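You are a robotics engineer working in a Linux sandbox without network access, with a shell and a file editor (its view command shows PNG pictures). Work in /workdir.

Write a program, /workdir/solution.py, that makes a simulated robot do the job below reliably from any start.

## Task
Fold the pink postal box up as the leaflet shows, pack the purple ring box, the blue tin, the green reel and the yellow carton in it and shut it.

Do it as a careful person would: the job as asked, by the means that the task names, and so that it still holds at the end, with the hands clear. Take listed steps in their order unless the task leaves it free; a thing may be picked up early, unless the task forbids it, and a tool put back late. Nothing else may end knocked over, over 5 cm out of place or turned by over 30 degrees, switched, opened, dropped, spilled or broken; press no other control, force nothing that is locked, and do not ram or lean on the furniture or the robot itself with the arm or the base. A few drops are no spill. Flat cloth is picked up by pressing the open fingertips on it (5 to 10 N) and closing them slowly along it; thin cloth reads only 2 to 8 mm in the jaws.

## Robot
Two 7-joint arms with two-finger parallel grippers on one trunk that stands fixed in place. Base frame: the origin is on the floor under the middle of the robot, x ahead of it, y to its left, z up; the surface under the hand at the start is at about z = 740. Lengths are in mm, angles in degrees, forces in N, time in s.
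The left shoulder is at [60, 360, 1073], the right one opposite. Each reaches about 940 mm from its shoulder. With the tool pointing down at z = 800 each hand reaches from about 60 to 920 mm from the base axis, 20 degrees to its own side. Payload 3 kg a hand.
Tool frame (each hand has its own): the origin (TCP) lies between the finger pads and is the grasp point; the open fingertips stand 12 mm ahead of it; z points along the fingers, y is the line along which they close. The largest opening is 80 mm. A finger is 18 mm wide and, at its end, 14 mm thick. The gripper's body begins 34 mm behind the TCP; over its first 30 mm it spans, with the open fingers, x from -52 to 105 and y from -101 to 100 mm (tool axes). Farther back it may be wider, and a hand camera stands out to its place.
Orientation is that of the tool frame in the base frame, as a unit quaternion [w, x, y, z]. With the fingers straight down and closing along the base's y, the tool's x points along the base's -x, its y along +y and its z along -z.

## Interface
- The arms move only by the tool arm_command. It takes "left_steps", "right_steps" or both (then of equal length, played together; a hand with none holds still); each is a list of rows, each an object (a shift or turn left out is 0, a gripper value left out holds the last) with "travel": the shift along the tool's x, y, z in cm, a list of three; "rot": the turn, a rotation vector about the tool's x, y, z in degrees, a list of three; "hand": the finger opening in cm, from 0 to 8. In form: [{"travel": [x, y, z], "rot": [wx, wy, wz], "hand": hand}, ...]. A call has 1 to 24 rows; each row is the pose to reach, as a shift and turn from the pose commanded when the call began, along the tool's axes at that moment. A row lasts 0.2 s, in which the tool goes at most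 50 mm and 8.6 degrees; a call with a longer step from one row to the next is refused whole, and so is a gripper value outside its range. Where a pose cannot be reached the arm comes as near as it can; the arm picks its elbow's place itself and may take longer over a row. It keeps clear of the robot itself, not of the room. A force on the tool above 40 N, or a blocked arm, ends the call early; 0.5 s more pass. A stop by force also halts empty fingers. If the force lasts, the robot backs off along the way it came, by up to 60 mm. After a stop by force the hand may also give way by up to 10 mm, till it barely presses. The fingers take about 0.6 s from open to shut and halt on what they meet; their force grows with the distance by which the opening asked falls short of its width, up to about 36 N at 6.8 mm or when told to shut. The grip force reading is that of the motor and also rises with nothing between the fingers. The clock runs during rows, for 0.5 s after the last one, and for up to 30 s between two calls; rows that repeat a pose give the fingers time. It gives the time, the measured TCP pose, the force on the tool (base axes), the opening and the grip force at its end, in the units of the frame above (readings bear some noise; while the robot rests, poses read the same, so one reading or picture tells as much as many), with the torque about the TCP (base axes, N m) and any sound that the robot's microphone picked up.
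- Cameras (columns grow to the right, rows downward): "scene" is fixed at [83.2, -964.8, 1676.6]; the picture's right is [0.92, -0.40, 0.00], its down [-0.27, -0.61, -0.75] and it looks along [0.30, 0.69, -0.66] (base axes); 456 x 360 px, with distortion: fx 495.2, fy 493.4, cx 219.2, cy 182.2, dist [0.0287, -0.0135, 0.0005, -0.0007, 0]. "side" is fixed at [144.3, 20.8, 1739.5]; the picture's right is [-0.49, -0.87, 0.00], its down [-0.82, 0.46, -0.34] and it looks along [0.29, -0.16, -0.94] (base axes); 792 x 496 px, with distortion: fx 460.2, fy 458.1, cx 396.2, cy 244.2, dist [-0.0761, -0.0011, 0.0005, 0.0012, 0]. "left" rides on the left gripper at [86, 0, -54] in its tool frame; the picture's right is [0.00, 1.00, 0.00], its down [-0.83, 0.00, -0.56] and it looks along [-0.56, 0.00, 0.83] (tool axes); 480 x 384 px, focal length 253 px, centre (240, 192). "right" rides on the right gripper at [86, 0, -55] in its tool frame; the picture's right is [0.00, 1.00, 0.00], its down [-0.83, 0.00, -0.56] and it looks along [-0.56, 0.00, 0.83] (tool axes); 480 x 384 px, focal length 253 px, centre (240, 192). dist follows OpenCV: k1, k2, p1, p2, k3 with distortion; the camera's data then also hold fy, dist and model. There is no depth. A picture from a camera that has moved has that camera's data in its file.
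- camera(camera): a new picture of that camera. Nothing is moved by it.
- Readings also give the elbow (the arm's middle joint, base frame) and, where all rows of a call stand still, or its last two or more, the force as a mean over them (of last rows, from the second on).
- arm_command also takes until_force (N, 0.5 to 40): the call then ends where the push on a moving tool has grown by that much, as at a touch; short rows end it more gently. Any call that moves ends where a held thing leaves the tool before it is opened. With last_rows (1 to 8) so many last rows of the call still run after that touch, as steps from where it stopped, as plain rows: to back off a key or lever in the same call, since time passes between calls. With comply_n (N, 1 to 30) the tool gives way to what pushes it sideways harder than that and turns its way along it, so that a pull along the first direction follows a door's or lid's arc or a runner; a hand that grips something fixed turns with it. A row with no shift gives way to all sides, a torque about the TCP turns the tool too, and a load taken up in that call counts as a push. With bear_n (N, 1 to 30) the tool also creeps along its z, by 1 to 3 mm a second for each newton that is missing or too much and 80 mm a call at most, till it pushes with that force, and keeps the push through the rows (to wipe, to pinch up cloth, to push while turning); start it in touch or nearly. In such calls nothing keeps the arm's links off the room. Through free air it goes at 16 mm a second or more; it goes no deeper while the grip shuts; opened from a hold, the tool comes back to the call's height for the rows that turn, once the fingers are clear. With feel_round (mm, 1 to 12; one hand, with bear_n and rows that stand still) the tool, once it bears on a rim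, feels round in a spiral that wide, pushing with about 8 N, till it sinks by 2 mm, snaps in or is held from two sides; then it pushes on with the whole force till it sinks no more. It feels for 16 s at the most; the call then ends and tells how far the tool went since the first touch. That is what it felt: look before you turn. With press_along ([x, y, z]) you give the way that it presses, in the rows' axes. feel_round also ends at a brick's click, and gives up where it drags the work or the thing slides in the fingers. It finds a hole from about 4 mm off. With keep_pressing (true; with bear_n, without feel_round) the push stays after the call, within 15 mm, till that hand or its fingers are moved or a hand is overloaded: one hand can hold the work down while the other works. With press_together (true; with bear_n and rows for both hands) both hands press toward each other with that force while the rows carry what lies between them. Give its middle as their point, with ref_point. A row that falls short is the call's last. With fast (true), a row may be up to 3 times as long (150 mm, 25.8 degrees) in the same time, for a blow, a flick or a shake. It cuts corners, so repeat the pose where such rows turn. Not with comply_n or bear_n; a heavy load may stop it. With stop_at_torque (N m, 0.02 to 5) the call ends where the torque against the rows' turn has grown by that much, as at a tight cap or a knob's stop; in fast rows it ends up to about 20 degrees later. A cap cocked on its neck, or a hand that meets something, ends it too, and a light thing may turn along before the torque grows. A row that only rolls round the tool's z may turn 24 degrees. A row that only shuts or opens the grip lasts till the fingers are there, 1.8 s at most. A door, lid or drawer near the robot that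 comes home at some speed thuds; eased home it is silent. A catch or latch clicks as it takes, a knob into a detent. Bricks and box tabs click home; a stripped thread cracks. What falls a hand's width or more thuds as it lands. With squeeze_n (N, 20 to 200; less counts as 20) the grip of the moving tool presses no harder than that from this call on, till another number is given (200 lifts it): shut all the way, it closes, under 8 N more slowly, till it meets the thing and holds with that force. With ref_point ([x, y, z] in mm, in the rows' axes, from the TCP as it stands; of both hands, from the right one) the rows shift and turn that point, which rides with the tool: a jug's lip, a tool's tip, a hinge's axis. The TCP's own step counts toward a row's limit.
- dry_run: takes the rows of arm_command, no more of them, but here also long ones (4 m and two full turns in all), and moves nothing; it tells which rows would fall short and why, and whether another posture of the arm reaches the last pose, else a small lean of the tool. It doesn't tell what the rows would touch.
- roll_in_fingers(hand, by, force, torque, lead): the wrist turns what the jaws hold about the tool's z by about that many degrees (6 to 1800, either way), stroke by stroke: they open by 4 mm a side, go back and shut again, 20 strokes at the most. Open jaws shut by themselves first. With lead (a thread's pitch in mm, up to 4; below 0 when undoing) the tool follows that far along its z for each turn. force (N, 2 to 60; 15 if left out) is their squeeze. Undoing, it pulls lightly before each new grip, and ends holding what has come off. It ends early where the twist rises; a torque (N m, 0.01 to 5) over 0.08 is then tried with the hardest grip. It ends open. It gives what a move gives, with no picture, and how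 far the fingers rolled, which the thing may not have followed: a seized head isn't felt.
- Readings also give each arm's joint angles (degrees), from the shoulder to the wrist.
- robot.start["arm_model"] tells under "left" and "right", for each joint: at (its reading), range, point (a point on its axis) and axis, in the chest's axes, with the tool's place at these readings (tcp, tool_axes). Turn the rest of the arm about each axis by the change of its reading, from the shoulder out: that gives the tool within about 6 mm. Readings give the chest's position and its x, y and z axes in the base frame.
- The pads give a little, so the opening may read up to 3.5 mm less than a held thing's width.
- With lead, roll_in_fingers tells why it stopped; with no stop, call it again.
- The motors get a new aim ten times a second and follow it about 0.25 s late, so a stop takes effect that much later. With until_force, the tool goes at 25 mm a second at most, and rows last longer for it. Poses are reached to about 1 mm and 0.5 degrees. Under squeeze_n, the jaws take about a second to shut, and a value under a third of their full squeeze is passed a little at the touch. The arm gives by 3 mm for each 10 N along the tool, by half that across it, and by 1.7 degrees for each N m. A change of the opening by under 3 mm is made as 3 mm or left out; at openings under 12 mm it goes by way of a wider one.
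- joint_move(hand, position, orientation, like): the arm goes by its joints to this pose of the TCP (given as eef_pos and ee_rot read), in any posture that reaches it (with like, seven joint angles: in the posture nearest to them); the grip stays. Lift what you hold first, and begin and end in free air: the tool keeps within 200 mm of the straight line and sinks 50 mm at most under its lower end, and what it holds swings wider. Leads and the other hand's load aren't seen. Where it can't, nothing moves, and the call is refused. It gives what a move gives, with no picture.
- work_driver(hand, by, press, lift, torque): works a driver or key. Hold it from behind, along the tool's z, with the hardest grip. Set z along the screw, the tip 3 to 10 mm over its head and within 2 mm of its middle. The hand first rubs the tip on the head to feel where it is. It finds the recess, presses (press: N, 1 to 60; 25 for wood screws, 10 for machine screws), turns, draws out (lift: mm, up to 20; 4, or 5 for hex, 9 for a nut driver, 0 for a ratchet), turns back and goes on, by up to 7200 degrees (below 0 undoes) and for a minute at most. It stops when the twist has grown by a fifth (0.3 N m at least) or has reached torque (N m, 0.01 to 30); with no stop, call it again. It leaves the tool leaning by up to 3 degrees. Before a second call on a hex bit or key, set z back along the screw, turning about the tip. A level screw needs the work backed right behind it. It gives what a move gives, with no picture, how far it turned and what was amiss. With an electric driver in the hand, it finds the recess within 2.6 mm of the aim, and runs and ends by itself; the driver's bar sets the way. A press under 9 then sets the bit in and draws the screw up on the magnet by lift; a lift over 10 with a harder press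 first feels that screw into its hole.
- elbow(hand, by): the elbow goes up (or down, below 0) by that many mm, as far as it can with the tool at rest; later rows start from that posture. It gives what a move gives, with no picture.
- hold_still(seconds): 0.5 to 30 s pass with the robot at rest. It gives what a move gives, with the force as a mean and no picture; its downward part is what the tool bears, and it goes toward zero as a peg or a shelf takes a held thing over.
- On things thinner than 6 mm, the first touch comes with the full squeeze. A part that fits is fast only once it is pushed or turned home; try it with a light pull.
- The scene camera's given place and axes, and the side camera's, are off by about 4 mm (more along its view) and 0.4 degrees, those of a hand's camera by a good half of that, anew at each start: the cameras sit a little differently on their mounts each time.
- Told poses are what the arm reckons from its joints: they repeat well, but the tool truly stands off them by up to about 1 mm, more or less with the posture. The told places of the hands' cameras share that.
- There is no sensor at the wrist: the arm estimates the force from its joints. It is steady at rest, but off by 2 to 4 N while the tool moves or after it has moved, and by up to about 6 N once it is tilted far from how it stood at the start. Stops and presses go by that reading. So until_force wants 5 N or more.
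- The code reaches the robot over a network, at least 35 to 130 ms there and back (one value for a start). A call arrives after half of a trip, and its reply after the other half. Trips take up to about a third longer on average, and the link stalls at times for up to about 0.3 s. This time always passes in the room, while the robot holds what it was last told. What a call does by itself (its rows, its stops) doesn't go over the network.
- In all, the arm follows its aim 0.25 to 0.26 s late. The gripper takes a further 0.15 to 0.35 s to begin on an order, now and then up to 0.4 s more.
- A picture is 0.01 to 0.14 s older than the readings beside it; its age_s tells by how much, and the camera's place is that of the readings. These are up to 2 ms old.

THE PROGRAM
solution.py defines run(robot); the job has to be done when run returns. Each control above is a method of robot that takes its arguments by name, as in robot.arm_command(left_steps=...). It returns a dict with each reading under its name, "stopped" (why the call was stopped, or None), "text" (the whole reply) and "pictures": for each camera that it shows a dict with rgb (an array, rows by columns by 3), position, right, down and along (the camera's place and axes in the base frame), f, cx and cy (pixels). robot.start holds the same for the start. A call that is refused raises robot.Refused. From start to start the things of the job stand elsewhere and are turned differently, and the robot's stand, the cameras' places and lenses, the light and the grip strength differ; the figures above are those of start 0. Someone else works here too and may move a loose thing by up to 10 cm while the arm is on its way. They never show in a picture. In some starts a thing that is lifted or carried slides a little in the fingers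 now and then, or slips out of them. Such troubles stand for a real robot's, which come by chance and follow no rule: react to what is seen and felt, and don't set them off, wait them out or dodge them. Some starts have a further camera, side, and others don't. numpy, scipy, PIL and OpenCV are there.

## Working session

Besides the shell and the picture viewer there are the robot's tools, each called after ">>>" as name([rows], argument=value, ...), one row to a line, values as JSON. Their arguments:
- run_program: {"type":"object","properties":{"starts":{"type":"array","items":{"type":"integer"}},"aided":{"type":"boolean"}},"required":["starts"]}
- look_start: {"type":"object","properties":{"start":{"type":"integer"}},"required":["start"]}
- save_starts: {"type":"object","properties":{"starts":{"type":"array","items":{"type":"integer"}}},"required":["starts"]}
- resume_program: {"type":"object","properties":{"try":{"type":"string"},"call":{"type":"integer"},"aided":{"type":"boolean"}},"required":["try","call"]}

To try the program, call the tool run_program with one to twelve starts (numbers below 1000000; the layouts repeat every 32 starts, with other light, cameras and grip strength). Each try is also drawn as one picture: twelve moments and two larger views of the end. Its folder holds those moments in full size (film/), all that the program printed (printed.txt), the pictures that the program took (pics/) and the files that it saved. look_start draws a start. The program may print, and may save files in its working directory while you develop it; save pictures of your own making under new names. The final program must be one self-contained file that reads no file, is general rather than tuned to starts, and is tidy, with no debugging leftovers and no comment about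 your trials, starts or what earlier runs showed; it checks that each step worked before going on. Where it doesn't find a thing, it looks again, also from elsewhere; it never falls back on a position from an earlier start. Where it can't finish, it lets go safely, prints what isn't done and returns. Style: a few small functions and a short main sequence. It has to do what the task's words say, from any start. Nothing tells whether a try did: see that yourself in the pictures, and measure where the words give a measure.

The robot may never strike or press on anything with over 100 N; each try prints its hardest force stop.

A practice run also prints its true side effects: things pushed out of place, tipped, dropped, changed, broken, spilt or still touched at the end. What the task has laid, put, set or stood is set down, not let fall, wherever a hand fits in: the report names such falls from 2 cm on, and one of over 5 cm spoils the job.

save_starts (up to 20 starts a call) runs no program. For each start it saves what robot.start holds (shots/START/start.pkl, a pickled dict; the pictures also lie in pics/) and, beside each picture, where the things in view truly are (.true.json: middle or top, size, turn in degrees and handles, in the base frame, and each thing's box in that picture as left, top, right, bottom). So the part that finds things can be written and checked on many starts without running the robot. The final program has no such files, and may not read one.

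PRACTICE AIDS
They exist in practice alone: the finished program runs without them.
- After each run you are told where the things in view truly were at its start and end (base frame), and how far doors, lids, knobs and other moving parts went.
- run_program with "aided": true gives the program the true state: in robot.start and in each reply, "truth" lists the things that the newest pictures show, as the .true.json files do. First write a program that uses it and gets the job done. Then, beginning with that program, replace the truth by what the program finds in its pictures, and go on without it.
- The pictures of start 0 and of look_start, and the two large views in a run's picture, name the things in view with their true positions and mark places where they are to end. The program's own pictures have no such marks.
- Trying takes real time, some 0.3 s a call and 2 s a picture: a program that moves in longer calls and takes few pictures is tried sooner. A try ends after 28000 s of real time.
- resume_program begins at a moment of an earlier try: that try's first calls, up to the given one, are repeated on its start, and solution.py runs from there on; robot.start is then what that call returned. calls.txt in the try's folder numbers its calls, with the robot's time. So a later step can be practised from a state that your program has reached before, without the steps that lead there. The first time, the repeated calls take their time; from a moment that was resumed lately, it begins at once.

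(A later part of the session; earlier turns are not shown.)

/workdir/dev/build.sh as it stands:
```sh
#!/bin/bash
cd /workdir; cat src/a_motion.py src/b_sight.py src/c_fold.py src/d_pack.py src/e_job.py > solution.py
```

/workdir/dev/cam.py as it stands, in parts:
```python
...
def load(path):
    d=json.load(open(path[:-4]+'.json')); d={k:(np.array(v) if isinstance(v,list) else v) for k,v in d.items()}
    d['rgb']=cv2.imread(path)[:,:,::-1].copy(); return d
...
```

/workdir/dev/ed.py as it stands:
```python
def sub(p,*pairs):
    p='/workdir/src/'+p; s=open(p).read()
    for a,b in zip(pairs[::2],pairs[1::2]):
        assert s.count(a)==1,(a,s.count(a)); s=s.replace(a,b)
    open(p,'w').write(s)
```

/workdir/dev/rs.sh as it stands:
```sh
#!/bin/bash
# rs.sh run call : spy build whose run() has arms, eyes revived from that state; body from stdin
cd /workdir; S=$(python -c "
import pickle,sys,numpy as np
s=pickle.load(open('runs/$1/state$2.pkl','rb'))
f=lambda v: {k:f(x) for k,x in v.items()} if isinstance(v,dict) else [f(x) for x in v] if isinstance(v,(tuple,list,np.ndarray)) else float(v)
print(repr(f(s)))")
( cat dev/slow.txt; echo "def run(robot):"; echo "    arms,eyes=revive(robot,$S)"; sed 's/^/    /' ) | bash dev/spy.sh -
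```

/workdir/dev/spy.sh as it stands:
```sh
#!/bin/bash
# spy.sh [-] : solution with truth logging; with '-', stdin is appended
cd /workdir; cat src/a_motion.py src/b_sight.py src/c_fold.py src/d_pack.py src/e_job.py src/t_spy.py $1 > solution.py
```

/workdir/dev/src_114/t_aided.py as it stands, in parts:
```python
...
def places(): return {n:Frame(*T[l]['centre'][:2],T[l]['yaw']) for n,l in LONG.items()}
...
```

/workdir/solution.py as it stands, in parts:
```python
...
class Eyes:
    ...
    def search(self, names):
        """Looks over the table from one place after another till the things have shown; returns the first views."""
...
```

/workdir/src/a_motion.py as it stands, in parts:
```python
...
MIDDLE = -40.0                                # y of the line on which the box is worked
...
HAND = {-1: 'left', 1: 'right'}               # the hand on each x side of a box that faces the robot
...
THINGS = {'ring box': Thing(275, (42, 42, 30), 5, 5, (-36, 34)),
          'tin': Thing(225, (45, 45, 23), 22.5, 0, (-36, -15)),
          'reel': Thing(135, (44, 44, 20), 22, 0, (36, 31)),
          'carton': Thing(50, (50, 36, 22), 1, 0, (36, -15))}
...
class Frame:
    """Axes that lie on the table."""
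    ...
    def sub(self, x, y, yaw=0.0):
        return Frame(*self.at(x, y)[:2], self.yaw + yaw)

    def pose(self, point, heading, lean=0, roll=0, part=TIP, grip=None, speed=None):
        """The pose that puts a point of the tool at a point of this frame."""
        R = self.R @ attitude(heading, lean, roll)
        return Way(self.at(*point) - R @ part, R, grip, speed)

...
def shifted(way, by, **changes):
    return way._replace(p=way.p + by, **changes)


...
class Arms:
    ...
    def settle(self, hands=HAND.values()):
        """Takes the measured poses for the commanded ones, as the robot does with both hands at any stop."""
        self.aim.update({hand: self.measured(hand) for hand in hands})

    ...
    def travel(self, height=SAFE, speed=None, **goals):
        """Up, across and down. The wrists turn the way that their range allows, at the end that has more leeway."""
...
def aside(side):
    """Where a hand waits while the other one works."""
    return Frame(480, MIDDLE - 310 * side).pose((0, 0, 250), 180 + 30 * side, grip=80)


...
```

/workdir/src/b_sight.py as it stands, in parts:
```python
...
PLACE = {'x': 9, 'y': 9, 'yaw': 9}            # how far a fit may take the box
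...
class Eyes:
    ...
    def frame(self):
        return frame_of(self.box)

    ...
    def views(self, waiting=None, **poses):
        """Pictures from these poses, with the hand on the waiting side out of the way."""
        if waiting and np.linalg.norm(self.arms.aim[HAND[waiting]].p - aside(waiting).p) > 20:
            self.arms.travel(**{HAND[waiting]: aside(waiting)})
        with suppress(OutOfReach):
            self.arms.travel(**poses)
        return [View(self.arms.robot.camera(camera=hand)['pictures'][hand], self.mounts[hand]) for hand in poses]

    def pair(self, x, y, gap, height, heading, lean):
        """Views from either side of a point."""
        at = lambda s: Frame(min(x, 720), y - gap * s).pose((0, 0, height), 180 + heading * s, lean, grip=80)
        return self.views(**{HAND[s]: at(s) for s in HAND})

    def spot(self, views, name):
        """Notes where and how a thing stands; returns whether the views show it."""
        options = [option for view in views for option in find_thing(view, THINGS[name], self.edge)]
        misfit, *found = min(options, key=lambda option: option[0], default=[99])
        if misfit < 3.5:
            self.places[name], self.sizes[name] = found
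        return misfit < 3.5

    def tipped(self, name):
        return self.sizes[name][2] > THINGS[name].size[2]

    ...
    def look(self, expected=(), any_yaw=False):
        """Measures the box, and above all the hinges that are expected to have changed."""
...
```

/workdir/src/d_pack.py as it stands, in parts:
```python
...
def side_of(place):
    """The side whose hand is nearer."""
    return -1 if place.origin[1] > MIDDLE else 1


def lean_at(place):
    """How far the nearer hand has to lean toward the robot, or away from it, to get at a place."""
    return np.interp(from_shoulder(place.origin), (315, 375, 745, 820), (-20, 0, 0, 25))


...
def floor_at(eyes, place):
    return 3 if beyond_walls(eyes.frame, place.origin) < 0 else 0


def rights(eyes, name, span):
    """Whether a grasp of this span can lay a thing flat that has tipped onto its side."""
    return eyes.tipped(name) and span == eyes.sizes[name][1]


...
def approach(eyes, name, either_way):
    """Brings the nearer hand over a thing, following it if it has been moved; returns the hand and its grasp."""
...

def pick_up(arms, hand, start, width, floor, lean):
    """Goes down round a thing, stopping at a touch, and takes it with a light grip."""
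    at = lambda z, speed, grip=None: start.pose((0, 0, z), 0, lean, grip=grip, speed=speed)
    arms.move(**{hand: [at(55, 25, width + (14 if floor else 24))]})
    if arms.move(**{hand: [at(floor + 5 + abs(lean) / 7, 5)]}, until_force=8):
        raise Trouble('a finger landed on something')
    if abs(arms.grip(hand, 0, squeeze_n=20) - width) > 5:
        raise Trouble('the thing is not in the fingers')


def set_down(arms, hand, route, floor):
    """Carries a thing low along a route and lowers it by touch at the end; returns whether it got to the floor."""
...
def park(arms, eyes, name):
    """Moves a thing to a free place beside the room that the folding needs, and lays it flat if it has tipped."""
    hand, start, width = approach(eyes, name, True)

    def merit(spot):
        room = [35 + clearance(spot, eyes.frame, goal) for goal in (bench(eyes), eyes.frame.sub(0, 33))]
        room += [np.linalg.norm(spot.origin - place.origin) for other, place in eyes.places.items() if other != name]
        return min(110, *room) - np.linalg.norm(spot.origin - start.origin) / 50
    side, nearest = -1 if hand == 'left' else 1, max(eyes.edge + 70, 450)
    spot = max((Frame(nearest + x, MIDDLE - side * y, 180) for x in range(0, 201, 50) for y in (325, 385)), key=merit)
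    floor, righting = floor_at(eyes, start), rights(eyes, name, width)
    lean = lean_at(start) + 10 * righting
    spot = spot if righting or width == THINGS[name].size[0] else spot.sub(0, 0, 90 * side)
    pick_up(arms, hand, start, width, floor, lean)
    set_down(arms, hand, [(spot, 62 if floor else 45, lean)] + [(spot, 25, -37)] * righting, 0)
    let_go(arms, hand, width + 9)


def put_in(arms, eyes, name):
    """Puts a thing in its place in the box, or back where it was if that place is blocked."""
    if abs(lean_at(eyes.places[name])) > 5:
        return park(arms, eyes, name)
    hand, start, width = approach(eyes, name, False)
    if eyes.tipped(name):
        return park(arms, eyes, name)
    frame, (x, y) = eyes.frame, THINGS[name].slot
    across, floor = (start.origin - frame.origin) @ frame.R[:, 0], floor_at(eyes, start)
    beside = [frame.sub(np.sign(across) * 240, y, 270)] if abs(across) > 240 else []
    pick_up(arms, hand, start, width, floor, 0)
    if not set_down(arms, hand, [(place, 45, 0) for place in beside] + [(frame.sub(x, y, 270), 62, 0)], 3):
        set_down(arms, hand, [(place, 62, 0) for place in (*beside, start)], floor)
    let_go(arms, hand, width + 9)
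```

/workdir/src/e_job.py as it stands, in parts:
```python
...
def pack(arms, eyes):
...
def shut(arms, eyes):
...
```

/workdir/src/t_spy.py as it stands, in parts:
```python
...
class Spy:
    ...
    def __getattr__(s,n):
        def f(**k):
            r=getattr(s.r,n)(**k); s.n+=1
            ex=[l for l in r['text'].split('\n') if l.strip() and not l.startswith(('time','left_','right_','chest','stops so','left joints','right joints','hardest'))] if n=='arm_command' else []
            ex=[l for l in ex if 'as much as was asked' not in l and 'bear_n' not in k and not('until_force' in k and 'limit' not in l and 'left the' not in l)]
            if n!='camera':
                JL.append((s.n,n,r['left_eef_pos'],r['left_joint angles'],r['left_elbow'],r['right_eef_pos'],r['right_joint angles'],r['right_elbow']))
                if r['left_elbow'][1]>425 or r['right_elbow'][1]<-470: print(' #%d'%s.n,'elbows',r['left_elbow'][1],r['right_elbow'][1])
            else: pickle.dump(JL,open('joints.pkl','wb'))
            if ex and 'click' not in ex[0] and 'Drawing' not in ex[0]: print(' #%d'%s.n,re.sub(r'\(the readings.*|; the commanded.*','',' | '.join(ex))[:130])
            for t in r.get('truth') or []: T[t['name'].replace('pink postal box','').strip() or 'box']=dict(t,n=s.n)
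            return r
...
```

View /tmp/m1.png

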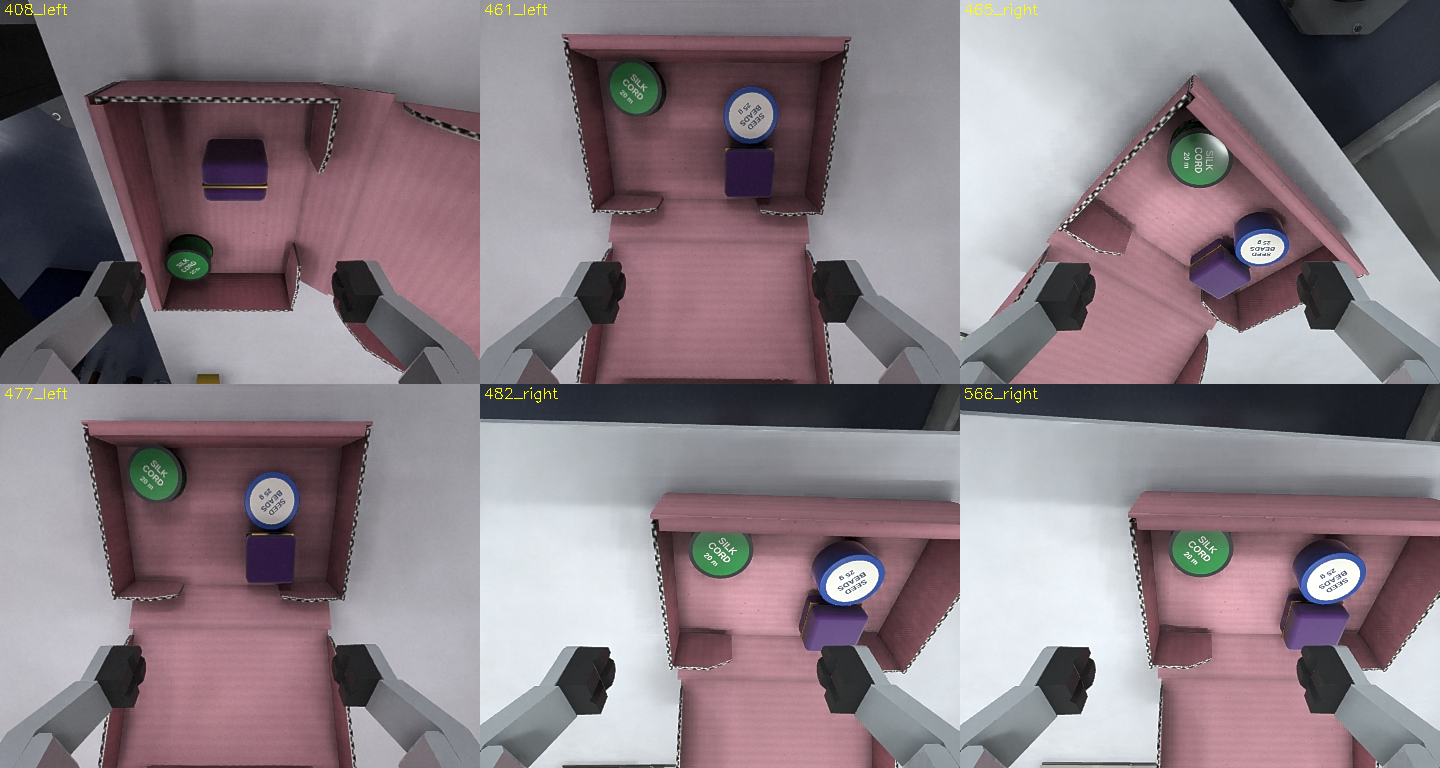

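```bash
cd /workdir && python - <<'E'
import pickle,numpy as np,glob,json
np.set_printoptions(suppress=True,linewidth=200)
for run in ('105_start31','105_start29','105_start22'):
    J=pickle.load(open('runs/%s/joints.pkl'%run,'rb'))
    i=max(range(len(J)),key=lambda i:J[i][4][1]); print(run)
    for n,k,lp,lj,le,rp,rj,re in J[i-6:i+4]: print(n,k[:5],np.round(lp).astype(int),np.round(lj).astype(int),np.round(le).astype(int))
fs=lambda p:np.hypot(p[0]-60,abs(p[1])-360)
A=[]
for s in range(32):
    seen={}
    for f in glob.glob('shots/%d/**/*.true.json'%s,recursive=True):
        d=json.load(open(f)); d=d if isinstance(d,list) else d.get('things',d.get('truth'))
        for t in d:
            if t['name'] in ('purple ring box','blue tin','green reel','yellow carton'): seen[t['name']]=t.get('centre') or t.get('middle')
    A+=[(s,*p[:2],fs(p)) for p in seen.values()]
A=np.array(A); print(len(A),'far',A[A[:,3]>755].round().astype(int).tolist(),'\nnear',A[A[:,3]<430].round().astype(int).tolist(),'\nleft',A[A[:,2]>370].round().astype(int).tolist())
E
```

```text
105_start31
347 arm_c [538 -76 820] [ 58  38 -16 105  16  39  32] [ 217  155 1273]
348 arm_c [520 107 993] [ 54   0 -26 131   4  45 -45] [ 134  319 1388]
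351 arm_c [520 106 993] [ 54   0 -26 131   4  45 -45] [ 134  319 1388]
352 arm_c [520 106 993] [ 54   0 -26 131   4  45 -45] [ 134  319 1388]
353 joint [520 106 993] [ 54   0 -26 131   4  45 -45] [ 134  319 1388]
354 arm_c [550 -30 901] [ 51  32 -17  98  20  65  26] [ 228  192 1298]
356 arm_c [ 480  271 1002] [ 46 -18 -34 146 -13  50  -8] [  71  416 1395]
357 arm_c [ 480  270 1002] [ 46 -18 -34 146 -13  50  -8] [  71  416 1395]
359 arm_c [ 480  270 1002] [ 46 -18 -34 146 -13  50  -8] [  71  416 1395]
360 arm_c [ 480  270 1002] [ 46 -18 -34 146 -13  50  -8] [  71  416 1395]
105_start29
315 arm_c [544 -74 760] [ 53  45 -11 102  14  34  32] [ 243  145 1238]
316 arm_c [544 -74 820] [ 54  38 -13 104  12  40  33] [ 227  162 1272]
317 arm_c [535 108 992] [ 45   3 -18 128   5  46 -46] [ 144  311 1385]
320 arm_c [535 108 992] [ 45   3 -18 128   5  46 -46] [ 144  311 1385]
321 arm_c [558 -29 902] [ 48  33 -15  96  18  66  25] [ 235  195 1293]
323 arm_c [ 480  269 1003] [ 44 -17 -32 146 -12  50  -9] [  71  411 1395]
324 arm_c [ 480  270 1004] [ 44 -17 -32 146 -12  50  -9] [  70  411 1395]
326 arm_c [ 480  270 1003] [ 44 -17 -32 146 -12  50  -9] [  71  411 1395]
327 arm_c [ 480  270 1003] [ 44 -17 -32 146 -12  50  -9] [  71  411 1395]
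328 arm_c [ 480  270 1003] [ 44 -17 -32 146 -12  50  -9] [  71  411 1395]
105_start22
303 arm_c [538 -75 761] [ 47  44  -4 103   5  33  39] [ 256  162 1243]
304 arm_c [538 -75 761] [ 47  44  -4 103   5  33  39] [ 256  162 1243]
305 arm_c [537 -75 821] [ 47  37  -5 105   4  38  39] [ 239  179 1277]
306 arm_c [521 106 992] [ 38   1 -10 131   4  46 -44] [ 136  318 1388]
309 arm_c [521 106 992] [ 38   1 -10 131   4  46 -44] [ 136  319 1388]
310 arm_c [550 -30 902] [42 31 -6 98 13 64 29] [ 241  211 1301]
312 arm_c [ 478  269 1003] [ 35 -17 -22 146  -8  49 -11] [  64  396 1398]
313 arm_c [ 478  269 1002] [ 35 -16 -22 146  -8  49 -11] [  64  395 1398]
315 arm_c [ 479  269 1002] [ 35 -16 -22 146  -8  49 -11] [  64  395 1398]
316 arm_c [ 479  269 1002] [ 35 -16 -22 146  -8  49 -11] [  64  395 1398]
128 far [[9, 767, 63, 767], [14, 808, 219, 761], [19, 819, 208, 774], [25, 819, 317, 760], [25, 827, -201, 783], [27, 801, -105, 784]] 
near [[0, 364, 81, 413], [3, 453, -238, 412], [5, 405, 237, 366], [10, 440, 408, 383], [10, 423, -202, 396], [11, 351, 405, 294], [12, 478, 301, 422], [17, 458, 253, 412], [21, 375, -304, 320], [24, 425, -323, 367], [26, 392, -168, 384], [28, 436, 341, 376], [30, 470, 244, 426]] 
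left [[7, 491, 382, 432], [7, 610, 371, 550], [10, 440, 408, 383], [11, 351, 405, 294], [11, 525, 491, 483], [17, 761, 478, 711]]
```

```bash
cd /workdir && grep -H "blocked" runs/{114,122,127}_*/printed.txt | cut -c1-190; python - <<'E'
import pickle,numpy as np,glob
v=[]
for p in sorted(glob.glob('runs/*/joints.pkl')):
    if p[5:8] not in ('091','092','093','105'): continue
    e=[le[1] for n,k,lp,lj,le,*_ in pickle.load(open(p,'rb')) if np.hypot(lp[0]-480,lp[1]-270)<8]
    if e: v.append(round(max(e)))
print(sorted(v))
E
cat > /tmp/body.txt <<'E'
peek = eyes.frame.pose((-10, 40, 150), 270, -15, grip=80)
mv=arms.move
def move(left=(),right=(),**o):
    lists = {h: w for h, w in (('left', left), ('right', right)) if len(w)}
    rows=arms.rows([{h: w[min(i, len(w) - 1)] for h, w in lists.items()} for i in range(max(len(left), len(right)))])
    E=[]
    for i in range(0,len(rows),4):
        mv(**{h:[r[h] for r in rows[i:i+4]] for h in lists},**o); E.append(round(arms.reply['left_elbow'][1]))
    print('   ',E,np.round(arms.reply['left_joint angles']))
arms.move=move
for x,y,z,lean in ((600,270,230,0),(560,270,250,-15),(650,260,220,0)):
    print(x,y,z,lean)
    arms.travel(left=Frame(x,y).pose((0,0,z),150,lean,grip=80))
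    eyes.pair(*eyes.middle-(50,0),145,240,70,4); arms.travel(right=aside(1)); arms.travel(left=peek)
E
bash dev/rs.sh 105_start31 $(ls runs/105_start31/state*.pkl | sed 's/.*state//;s/.pkl//' | sort -n | awk '$1<=354' | tail -1) < /tmp/body.txt
```

```text
runs/114_start1003/printed.txt:Drawing back: stopped in row 12 (left hand): the arm was blocked (hand on something outside); the commanded pose is now the measured one
runs/114_start1006/printed.txt:Drawing back: stopped in row 15 (left hand): the arm was blocked (hand on something outside); the commanded pose is now the measured one
[341, 349, 367, 369, 375, 377, 377, 378, 386, 387, 388, 391, 391, 393, 393, 396, 396, 396, 397, 399, 400, 401, 402, 402, 404, 404, 411, 416]
```

>>> resume_program(try="105_start31", call=355, aided=false)

```text
start 31: the program ran to its end; ended at 968 s after 61 calls; force stops 1, the hardest at 40 N; side effects: none; picture: runs/132_start31/film.png
truly, at the start (base frame, mm): pink postal box middle [610.0, 4.0, 741.0], turned -66.0 degrees; purple ring box middle [631.0, 290.0, 755.0], turned -140.0 degrees; pink postal box inside top [611.0, 5.0, 743.0], turned -66.0 degrees; blue tin middle [516.0, 243.0, 751.0], turned 153.0 degrees; green reel middle [659.0, -208.0, 750.0], turned 102.0 degrees; yellow carton middle [646.0, -296.0, 751.0], turned -158.0 degrees; pink postal box left back ear middle [641.0, 148.0, 741.0], turned to 0.0 degrees (shut 90.0, open 0.0); pink postal box left lid wing middle [724.0, 174.0, 741.0], turned to 0.0 degrees (shut 90.0, open 0.0); pink postal box left side middle [561.0, 112.0, 741.0], turned to 0.0 degrees (shut 90.0, open 0.0); pink postal box right front ear middle [575.0, -140.0, 741.0], turned to -0.0 degrees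 (shut 90.0, open 0.0); pink postal box right side middle [658.0, -103.0, 741.0], turned to 0.0 degrees (shut 90.0, open 0.0); pink postal box left front ear middle [479.0, 75.0, 741.0], turned to -0.0 degrees (shut 90.0, open 0.0); pink postal box back wall middle [690.0, 41.0, 741.0], turned to -0.0 degrees (shut 90.0, open 0.0); pink postal box front wall middle [529.0, -32.0, 741.0], turned to -0.0 degrees (shut 90.0, open 0.0); pink postal box wall top middle [506.0, -42.0, 741.0], turned to -0.0 degrees (shut 90.0, open 0.0); pink postal box inner wall middle [484.0, -52.0, 741.0], turned to 0.0 degrees (shut 90.0, open 0.0)
truly, at the end (base frame, mm): pink postal box middle [507.0, -40.0, 741.0], turned -90.0 degrees; purple ring box middle [539.0, -4.0, 758.0], turned -89.0 degrees; pink postal box inside top [508.0, -40.0, 743.0], turned -90.0 degrees; blue tin middle [537.0, -76.0, 754.0], turned 176.0 degrees; green reel middle [669.0, -425.0, 750.0], turned 68.0 degrees; yellow carton middle [521.0, -428.0, 751.0], turned -90.0 degrees; pink postal box lid middle [654.0, -39.0, 809.0], turned to -0.0 degrees (shut 90.0, open 0.0); pink postal box left lid wing middle [645.0, 52.0, 823.0], turned to 93.6 degrees (shut 90.0, open 0.0); pink postal box lid flap middle [696.0, -39.0, 864.0], turned to 65.8 degrees (shut 90.0, open 0.0); pink postal box back wall middle [590.0, -39.0, 755.0], turned to 39.9 degrees (shut 90.0, open 0.0); pink postal box left back ear middle [571.0, 33.0, 763.0], turned to 87.6 degrees (shut 90.0, open 0.0); pink postal box wall top middle [443.0, -40.0, 785.0], turned to 89.5 degrees (shut 90.0, open 0.0); pink postal box right lid wing middle [646.0, -130.0, 823.0], turned to 94.1 degrees (shut 90.0, open 0.0); pink postal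 box right back ear middle [571.0, -112.0, 763.0], turned to 87.8 degrees (shut 90.0, open 0.0); pink postal box left side middle [506.0, 57.0, 763.0], turned to 90.1 degrees (shut 90.0, open 0.0); pink postal box inner wall middle [447.0, -40.0, 763.0], turned to 89.6 degrees (shut 90.0, open 0.0)
truly, parts that move: pink postal box left back ear turns from 90 (shut) to 0 (open) degrees: 0 at the start, 0 to 152.5 on the way, 87.6 at the end; pink postal box left lid wing turns from 90 (shut) to 0 (open) degrees: 0 at the start, 0 to 166.2 on the way, 93.6 at the end; pink postal box left side turns from 90 (shut) to 0 (open) degrees: 0 at the start, 0 to 132.9 on the way, 90.1 at the end; pink postal box right front ear turns from 90 (shut) to 0 (open) degrees: -0 at the start, -0 to 153.1 on the way, 89.5 at the end; pink postal box right side turns from 90 (shut) to 0 (open) degrees: 0 at the start, 0 to 132.1 on the way, 89.1 at the end; pink postal box left front ear turns from 90 (shut) to 0 (open) degrees: -0 at the start, -0 to 154.5 on the way, 89.5 at the end; pink postal box back wall turns from 90 (shut) to 0 (open) degrees: -0 at the start, -0.3 to 87.1 on the way, 39.9 at the end; pink postal box front wall turns from 90 (shut) to 0 (open) degrees: -0 at the start, -0 to 91.5 on the way, 89.3 at the end
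600 270 230 0
    [259, 324, 326, 325] [ 35.   7. -26. 125.   4.  49. -24.]
    [325] [ 35.   7. -26. 125.   4.  49. -24.]
    [340, 341, 324, 320] [ 18.   0.  10. 131.   4.  46. -44.]
    [320, 320, 320, 320] [ 18.   0.  10. 131.   4.  46. -44.]
    [320, 320, 319, 251, 246] [24. 32. 14. 98.  2. 62. 36.]
560 270 250 -15
    [301, 343, 339, 339] [  6.   6.   6. 119.  -6.  69. -15.]
    [338, 338, 320, 320] [ 13.   0.  15. 131.   4.  45. -44.]
    [320, 320, 320, 320] [ 13.   0.  15. 131.   4.  45. -44.]
    [320, 320, 319, 259, 254] [20. 32. 18. 98. -0. 62. 38.]
650 260 220 0
    [302, 343, 347, 347] [ -1.  15.  12. 114.  -4.  51. -18.]
    [349, 353, 326, 321] [  4.   1.  25. 131.   3.  46. -44.]
    [321, 321, 321, 321] [  4.   1.  25. 131.   3.  46. -44.]
    [321] [  4.   1.  25. 131.   3.  46. -44.]
    [320, 320, 319, 270, 267] [14. 34. 25. 98. -5. 63. 41.]
```

```bash
cd /workdir
python - <<'E'
import sys; sys.path.insert(0,'dev')
from ed import sub
sub('a_motion.py','''    """Where a hand waits while the other one works."""
    return Frame(480, MIDDLE - 310 * side).pose((0, 0, 250), 180 + 30 * side, grip=80)''','''    """Where a hand waits while the other one works, far enough ahead to keep its elbow in."""
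    return Frame(600, MIDDLE - 310 * side).pose((0, 0, 230), 180 + 30 * side, grip=80)''')
sub('d_pack.py','''    floor, righting = floor_at(eyes, start), rights(eyes, name, width)
    lean = lean_at(start) + 10 * righting
''','''    floor, lean, righting = floor_at(eyes, start), lean_at(start), rights(eyes, name, width)
''','''    pick_up(arms, hand, start, width, floor, lean)
    set_down(arms, hand, [(spot, 62 if floor else 45, lean)] + [(spot, 25, -37)] * righting, 0)
''','''    pick_up(arms, hand, start, width, floor, lean, 11 if righting else 5)
    set_down(arms, hand, [(spot, 66 if floor else 45, lean)] + [(spot, 25, -42)] * righting, 0)
''','''def pick_up(arms, hand, start, width, floor, lean):''','''def pick_up(arms, hand, start, width, floor, lean=0, height=5):''',
'at(floor + 5 + abs(lean) / 7, 5)','at(floor + height + abs(lean) / 7, 5)','pick_up(arms, hand, start, width, floor, 0)','pick_up(arms, hand, start, width, floor)',
'''def put_in(''','''def draw_in(arms, eyes, name):
    """Shut fingers press on a thing that lies in the box beside its place, and draw it there."""
    side, top = side_of(eyes.places[name]), THINGS[name].size[2] + 3
    hand, slot = HAND[side], eyes.frame.sub(*THINGS[name].slot)
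    at = lambda place, z, speed=None: Frame(*place.origin[:2]).pose((0, 0, top + z), 180, grip=0, speed=speed)
    arms.travel(**{HAND[-side]: aside(-side)})
    arms.travel(**{hand: at(eyes.places[name], 10)})
    arms.move(**{hand: [at(eyes.places[name], 1, 3)]})
    arms.move(**{hand: [at(place, 1, 3) for place in [eyes.places[name]] * 3 + [slot] * 2]}, bear_n=8)
    arms.move(**{hand: [at(slot, 50, 8)]})
    arms.settle([hand])


def put_in(''')
E
cat > dev/drag.txt <<'E'
def peek(tag):
    eyes.look({'back':eyes.box['back']})
    v=eyes.views(left=eyes.frame.pose((-10, 40, 150), 270, -15, grip=80),waiting=1)
    print(tag,'box',np.round([eyes.box[k] for k in PLACE],1),{n:(((eyes.places[n].origin-eyes.frame.origin)@eyes.frame.R)[:2].round().tolist(),eyes.sizes[n][2]) for n in NAMES if eyes.spot(v,n)})
E
S=$(ls runs/131_start20/state*.pkl | sed 's/.*state//;s/.pkl//' | sort -n | tr '\n' ' '); echo $S; tail -n 1 runs/131_start20/calls.txt; head -n 3 runs/131_start20/calls.txt
(cat dev/drag.txt; cat <<'E'
NAMES=['reel']; peek('before'); draw_in(arms,eyes,'reel'); print(arms.reply['text'][-300:]); peek('after')
E
) | bash dev/rs.sh 131_start20 $(echo $S | awk '{print $NF}')
```

```text
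68 88 104 117 134 149 166 183 200 215
519 1200.4 s camera
1 2.4 s arm_command
2 2.5 s camera
3 2.6 s camera
```

>>> resume_program(try="131_start20", call=519, aided=false)

```text
start 20: the program ran to its end; ended at 1249 s after 20 calls; force stops 0; side effects: none; picture: runs/133_start20/film.png
truly, at the start (base frame, mm): pink postal box middle [607.0, -99.0, 741.0], turned -95.0 degrees; purple ring box middle [691.0, 208.0, 755.0], turned 66.0 degrees; pink postal box inside top [608.0, -100.0, 743.0], turned -95.0 degrees; blue tin middle [736.0, 125.0, 751.0], turned -72.0 degrees; green reel middle [616.0, -460.0, 750.0], turned 57.0 degrees; yellow carton middle [706.0, -287.0, 751.0], turned -171.0 degrees; pink postal box right front ear middle [506.0, -209.0, 741.0], turned to -0.0 degrees (shut 90.0, open 0.0); pink postal box right side middle [596.0, -217.0, 741.0], turned to 0.0 degrees (shut 90.0, open 0.0); pink postal box front wall middle [519.0, -92.0, 741.0], turned to -0.0 degrees (shut 90.0, open 0.0); pink postal box right back ear middle [684.0, -224.0, 741.0], turned to 0.0 degrees (shut 90.0, open 0.0); pink postal box wall top middle [494.0, -90.0, 741.0], turned to -0.0 degrees (shut 90.0, open 0.0); pink postal box inner wall middle [469.0, -88.0, 741.0], turned to 0.0 degrees (shut 90.0, open 0.0); pink postal box left side middle [617.0, 18.0, 741.0], turned to 0.0 degrees (shut 90.0, open 0.0); pink postal box left back ear middle [704.0, 11.0, 741.0], turned to 0.0 degrees (shut 90.0, open 0.0); pink postal box left front ear middle [527.0, 26.0, 741.0], turned to -0.0 degrees (shut 90.0, open 0.0); pink postal box back wall middle [694.0, -107.0, 741.0], turned to -0.0 degrees (shut 90.0, open 0.0)
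truly, at the end (base frame, mm): pink postal box middle [501.0, -60.0, 741.0], turned -88.0 degrees; purple ring box middle [534.0, -22.0, 758.0], turned -87.0 degrees; pink postal box inside top [503.0, -60.0, 743.0], turned -88.0 degrees; blue tin middle [485.0, -25.0, 754.0], turned -43.0 degrees; green reel middle [533.0, -95.0, 753.0], turned 47.0 degrees; yellow carton middle [468.0, -423.0, 751.0], turned -90.0 degrees; pink postal box lid middle [651.0, -54.0, 805.0], turned to -0.1 degrees (shut 90.0, open 0.0); pink postal box left lid wing middle [640.0, 37.0, 819.0], turned to 92.6 degrees (shut 90.0, open 0.0); pink postal box back wall middle [585.0, -57.0, 755.0], turned to 37.1 degrees (shut 90.0, open 0.0); pink postal box left back ear middle [563.0, 14.0, 763.0], turned to 86.6 degrees (shut 90.0, open 0.0); pink postal box lid flap middle [696.0, -52.0, 858.0], turned to 66.2 degrees (shut 90.0, open 0.0); pink postal box wall top middle [438.0, -63.0, 785.0], turned to 89.2 degrees (shut 90.0, open 0.0); pink postal box right back ear middle [568.0, -130.0, 763.0], turned to 88.1 degrees (shut 90.0, open 0.0); pink postal box right lid wing middle [648.0, -145.0, 819.0], turned to 94.3 degrees (shut 90.0, open 0.0); pink postal box left side middle [497.0, 36.0, 763.0], turned to 89.9 degrees (shut 90.0, open 0.0); pink postal box inner wall middle [442.0, -63.0, 764.0], turned to 89.9 degrees (shut 90.0, open 0.0)
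truly, parts that move: pink postal box right front ear turns from 90 (shut) to 0 (open) degrees: -0 at the start, -0 to 151.4 on the way, 89.5 at the end; pink postal box right side turns from 90 (shut) to 0 (open) degrees: 0 at the start, 0 to 132.2 on the way, 89 at the end; pink postal box front wall turns from 90 (shut) to 0 (open) degrees: -0 at the start, -0 to 91.3 on the way, 89.3 at the end; pink postal box right back ear turns from 90 (shut) to 0 (open) degrees: 0 at the start, 0 to 153.7 on the way, 88.1 at the end; pink postal box wall top turns from 90 (shut) to 0 (open) degrees: -0 at the start, -0 to 97.6 on the way, 89.2 at the end; pink postal box inner wall turns from 90 (shut) to 0 (open) degrees: 0 at the start, 0 to 108.7 on the way, 89.9 at the end; pink postal box left side turns from 90 (shut) to 0 (open) degrees: 0 at the start, 0 to 132.7 on the way, 89.9 at the end; pink postal box left back ear turns from 90 (shut) to 0 (open) degrees: 0 at the start, 0 to 150.7 on the way, 86.6 at the end
before box [500.8 -60.9 -87.2] {'reel': ([58.0, -35.0], 20.0)}
6, 0.7, 128.7, -0.7, 27.5, 29.7]
right_elbow: [236.9, -263.1, 1329.2]
right joints allow a turn about the tool's z of: [130.0, -280.0]
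chest position: [-0.0, -0.0, 1073.0]
chest axes: [[1.0, 0.0, 0.0], [0.0, 1.0, 0.0], [0.0, 0.0, 1.0]]
hardest press of base, trunk or arm so far: 35 N
stops so far: 2
after box [501.3 -60.8 -87.1] {'reel': ([36.0, 32.0], 20.0)}
```

```bash
cd /workdir
python - <<'E'
import sys,re; sys.path.insert(0,'dev')
from ed import sub
s=open('src/d_pack.py').read()
old=s[s.index('def draw_in'):s.index('def put_in')]
sub('d_pack.py',old,'''def draw_in(arms, eyes, name):
    """Shut fingers press on a thing that lies in the box beside its place, and draw it there."""
    place, top = eyes.places[name], THINGS[name].size[2] + 3
    side, way = side_of(place), eyes.frame.at(*THINGS[name].slot) - place.origin
    hand, at = HAND[side], lambda z, speed=None: Frame(*place.origin[:2]).pose((0, 0, z), 180, grip=0, speed=speed)
    arms.travel(**{HAND[-side]: aside(-side)})
    arms.travel(**{hand: at(75)})
    arms.move(**{hand: [at(top, 4)]}, until_force=7)
    touch = arms.aim[hand]
    arms.move(**{hand: [touch] * 3 + [shifted(touch, way, speed=3)] * 2}, bear_n=8)
    arms.move(**{hand: [shifted(touch, way + 50 * Z, speed=8)]})
    arms.settle([hand])


''','''    if abs(lean_at(eyes.places[name])) > 5:
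        return park(arms, eyes, name)
''','''    if floor_at(eyes, eyes.places[name]) and not eyes.tipped(name):
        return draw_in(arms, eyes, name)
    if abs(lean_at(eyes.places[name])) > 5:
        return park(arms, eyes, name)
''')
E
sed -n '/^def put_in/,$p' src/d_pack.py
S=$(ls runs/130_start20/state*.pkl | sed 's/.*state//;s/.pkl//' | sort -n | tail -1); tail -n 1 runs/130_start20/calls.txt
(cat dev/drag.txt; cat <<'E'
NAMES=list(THINGS); peek('packed'); KEEP=dict(THINGS)
for n,slot in zip(NAMES,((-71,39),(-71,-33),(71,39),(67,-37))):
    THINGS[n]=KEEP[n]._replace(slot=slot); draw_in(arms,eyes,n)
THINGS.update(KEEP); peek('corners')
_put=put_in
def put(a,e,name):
    print('put',name,arms.robot.n); _put(a,e,name)
globals()['put_in']=put
pack(arms,eyes); peek('again'); shut(arms,eyes); print(arms.reply['text'][-90:])
E
) | bash dev/rs.sh 130_start20 $S
```

```text
def put_in(arms, eyes, name):
    """Puts a thing in its place in the box, or back where it was if that place is blocked."""
    if floor_at(eyes, eyes.places[name]) and not eyes.tipped(name):
        return draw_in(arms, eyes, name)
    if abs(lean_at(eyes.places[name])) > 5:
        return park(arms, eyes, name)
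    hand, start, width = approach(eyes, name, False)
    if eyes.tipped(name):
        return park(arms, eyes, name)
    frame, (x, y) = eyes.frame, THINGS[name].slot
    across, floor = (start.origin - frame.origin) @ frame.R[:, 0], floor_at(eyes, start)
    beside = [frame.sub(np.sign(across) * 240, y, 270)] if abs(across) > 240 else []
    pick_up(arms, hand, start, width, floor)
    if not set_down(arms, hand, [(place, 45, 0) for place in beside] + [(frame.sub(x, y, 270), 62, 0)], 3):
        set_down(arms, hand, [(place, 62, 0) for place in (*beside, start)], floor)
    let_go(arms, hand, width + 9)
489 1165.8 s camera
```

>>> resume_program(try="130_start20", call=489, aided=false)

```text
start 20: the program ran to its end; ended at 1434 s after 102 calls; force stops 0; side effects: none; picture: runs/134_start20/film.png
truly, at the start (base frame, mm): pink postal box middle [607.0, -99.0, 741.0], turned -95.0 degrees; purple ring box middle [691.0, 208.0, 755.0], turned 66.0 degrees; pink postal box inside top [608.0, -100.0, 743.0], turned -95.0 degrees; blue tin middle [736.0, 125.0, 751.0], turned -72.0 degrees; green reel middle [616.0, -460.0, 750.0], turned 57.0 degrees; yellow carton middle [706.0, -287.0, 751.0], turned -171.0 degrees; pink postal box right front ear middle [506.0, -209.0, 741.0], turned to -0.0 degrees (shut 90.0, open 0.0); pink postal box right side middle [596.0, -217.0, 741.0], turned to 0.0 degrees (shut 90.0, open 0.0); pink postal box front wall middle [519.0, -92.0, 741.0], turned to -0.0 degrees (shut 90.0, open 0.0); pink postal box right back ear middle [684.0, -224.0, 741.0], turned to 0.0 degrees (shut 90.0, open 0.0); pink postal box wall top middle [494.0, -90.0, 741.0], turned to -0.0 degrees (shut 90.0, open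 0.0); pink postal box inner wall middle [469.0, -88.0, 741.0], turned to 0.0 degrees (shut 90.0, open 0.0); pink postal box left side middle [617.0, 18.0, 741.0], turned to 0.0 degrees (shut 90.0, open 0.0); pink postal box left back ear middle [704.0, 11.0, 741.0], turned to 0.0 degrees (shut 90.0, open 0.0); pink postal box left front ear middle [527.0, 26.0, 741.0], turned to -0.0 degrees (shut 90.0, open 0.0); pink postal box back wall middle [694.0, -107.0, 741.0], turned to -0.0 degrees (shut 90.0, open 0.0)
truly, at the end (base frame, mm): pink postal box middle [513.0, -42.0, 741.0], turned 0.0 degrees; purple ring box middle [482.0, -13.0, 758.0], turned -179.0 degrees; pink postal box inside top [513.0, -40.0, 743.0], turned 0.0 degrees; blue tin middle [479.0, -59.0, 754.0], turned -145.0 degrees; green reel middle [551.0, -15.0, 753.0], turned 137.0 degrees; yellow carton middle [552.0, -61.0, 754.0], turned 0.0 degrees; pink postal box wall top middle [513.0, -106.0, 785.0], turned to 88.9 degrees (shut 90.0, open 0.0); pink postal box left front ear middle [444.0, -105.0, 763.0], turned to 89.5 degrees (shut 90.0, open 0.0); pink postal box left back ear middle [441.0, 21.0, 763.0], turned to 89.3 degrees (shut 90.0, open 0.0); pink postal box front wall middle [513.0, -109.0, 763.0], turned to 89.3 degrees (shut 90.0, open 0.0); pink postal box back wall middle [513.0, 26.0, 763.0], turned to 87.1 degrees (shut 90.0, open 0.0); pink postal box lid flap middle [513.0, -97.0, 765.0], turned to 85.7 degrees (shut 90.0, open 0.0); pink postal box inner wall middle [513.0, -102.0, 764.0], turned to 90.2 degrees (shut 90.0, open 0.0); pink postal box lid middle [513.0, -35.0, 783.0], turned to 93.8 degrees (shut 90.0, open 0.0); pink postal box left lid wing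 middle [422.0, -37.0, 767.0], turned to 91.9 degrees (shut 90.0, open 0.0); pink postal box right front ear middle [583.0, -105.0, 763.0], turned to 89.5 degrees (shut 90.0, open 0.0)
truly, parts that move: pink postal box right front ear turns from 90 (shut) to 0 (open) degrees: -0 at the start, -0 to 151.4 on the way, 89.5 at the end; pink postal box right side turns from 90 (shut) to 0 (open) degrees: 0 at the start, 0 to 132.2 on the way, 89.3 at the end; pink postal box front wall turns from 90 (shut) to 0 (open) degrees: -0 at the start, -0 to 91.3 on the way, 89.3 at the end; pink postal box right back ear turns from 90 (shut) to 0 (open) degrees: 0 at the start, 0 to 153.7 on the way, 89.3 at the end; pink postal box wall top turns from 90 (shut) to 0 (open) degrees: -0 at the start, -0 to 97.6 on the way, 88.9 at the end; pink postal box inner wall turns from 90 (shut) to 0 (open) degrees: 0 at the start, 0 to 108.7 on the way, 90.2 at the end; pink postal box left side turns from 90 (shut) to 0 (open) degrees: 0 at the start, 0 to 132.7 on the way, 89.7 at the end; pink postal box left back ear turns from 90 (shut) to 0 (open) degrees: 0 at the start, 0 to 150.7 on the way, 89.3 at the end
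packed box [508.2 -38.3 -90.1] {'ring box': ([-38.0, 37.0], 30.0), 'tin': ([-36.0, -15.0], 23.0), 'reel': ([36.0, 33.0], 20.0), 'carton': ([37.0, -16.0], 22.0)}
corners box [497.6 -56.7 -89.9] {'ring box': ([-74.0, 40.0], 30.0), 'tin': ([-72.0, -33.0], 23.0), 'reel': ([69.0, 37.0], 20.0), 'carton': ([38.0, -18.0], 22.0)}
put ring box 32
put tin 43
put reel 56
again box [497.6 -56.7 -90. ] {'ring box': ([-32.0, 33.0], 30.0), 'tin': ([-35.0, -14.0], 23.0), 'reel': ([36.0, 32.0], 20.0), 'carton': ([39.0, -18.0], 22.0)}
0, 0.0], [0.0, 0.0, 1.0]]
hardest press of base, trunk or arm so far: 41 N
stops so far: 1
```

```bash
cd /workdir
python - <<'E'
import sys,re; sys.path.insert(0,'dev')
from ed import sub
sub('d_pack.py','''    if floor_at(eyes, eyes.places[name]) and not eyes.tipped(name):
        return draw_in(arms, eyes, name)
''','''    inside = floor_at(eyes, eyes.places[name]) > 0
    if inside and not eyes.tipped(name) and name != 'carton':    # card does not slide on card
        return draw_in(arms, eyes, name)
''','''    hand, start, width = approach(eyes, name, False)
    if eyes.tipped(name):
''','''    hand, start, width = approach(eyes, name, inside)
    if eyes.tipped(name) or width < THINGS[name].size[0]:
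''')
sub('t_spy.py',"            for t in r.get('truth') or []:","""            m=re.search(r'hardest press[^:]*: (\\d+) N',r['text'])
            if m and int(m.group(1))>s.__dict__.get('hp',0): s.hp=int(m.group(1)); print(' #%d'%s.n,'PRESS',s.hp,[f.name for f in traceback.extract_stack()][-5:-1])
            for t in r.get('truth') or []:""","r['left_elbow'][1]>425","r['left_elbow'][1]>395")
E
bash dev/spy.sh; python -c "import ast;ast.parse(open('solution.py').read())"; grep -c "" solution.py; cat runs/105_start20/printed.txt | head
```

```text
1238
 #22 tin off [ 3.9 -0.2]
 #322 ring box off [2.7 1.8]
The box is folded, packed and shut.
[1, 4, 4, 3, 1, 2, 2, 4, 5, 2]
```

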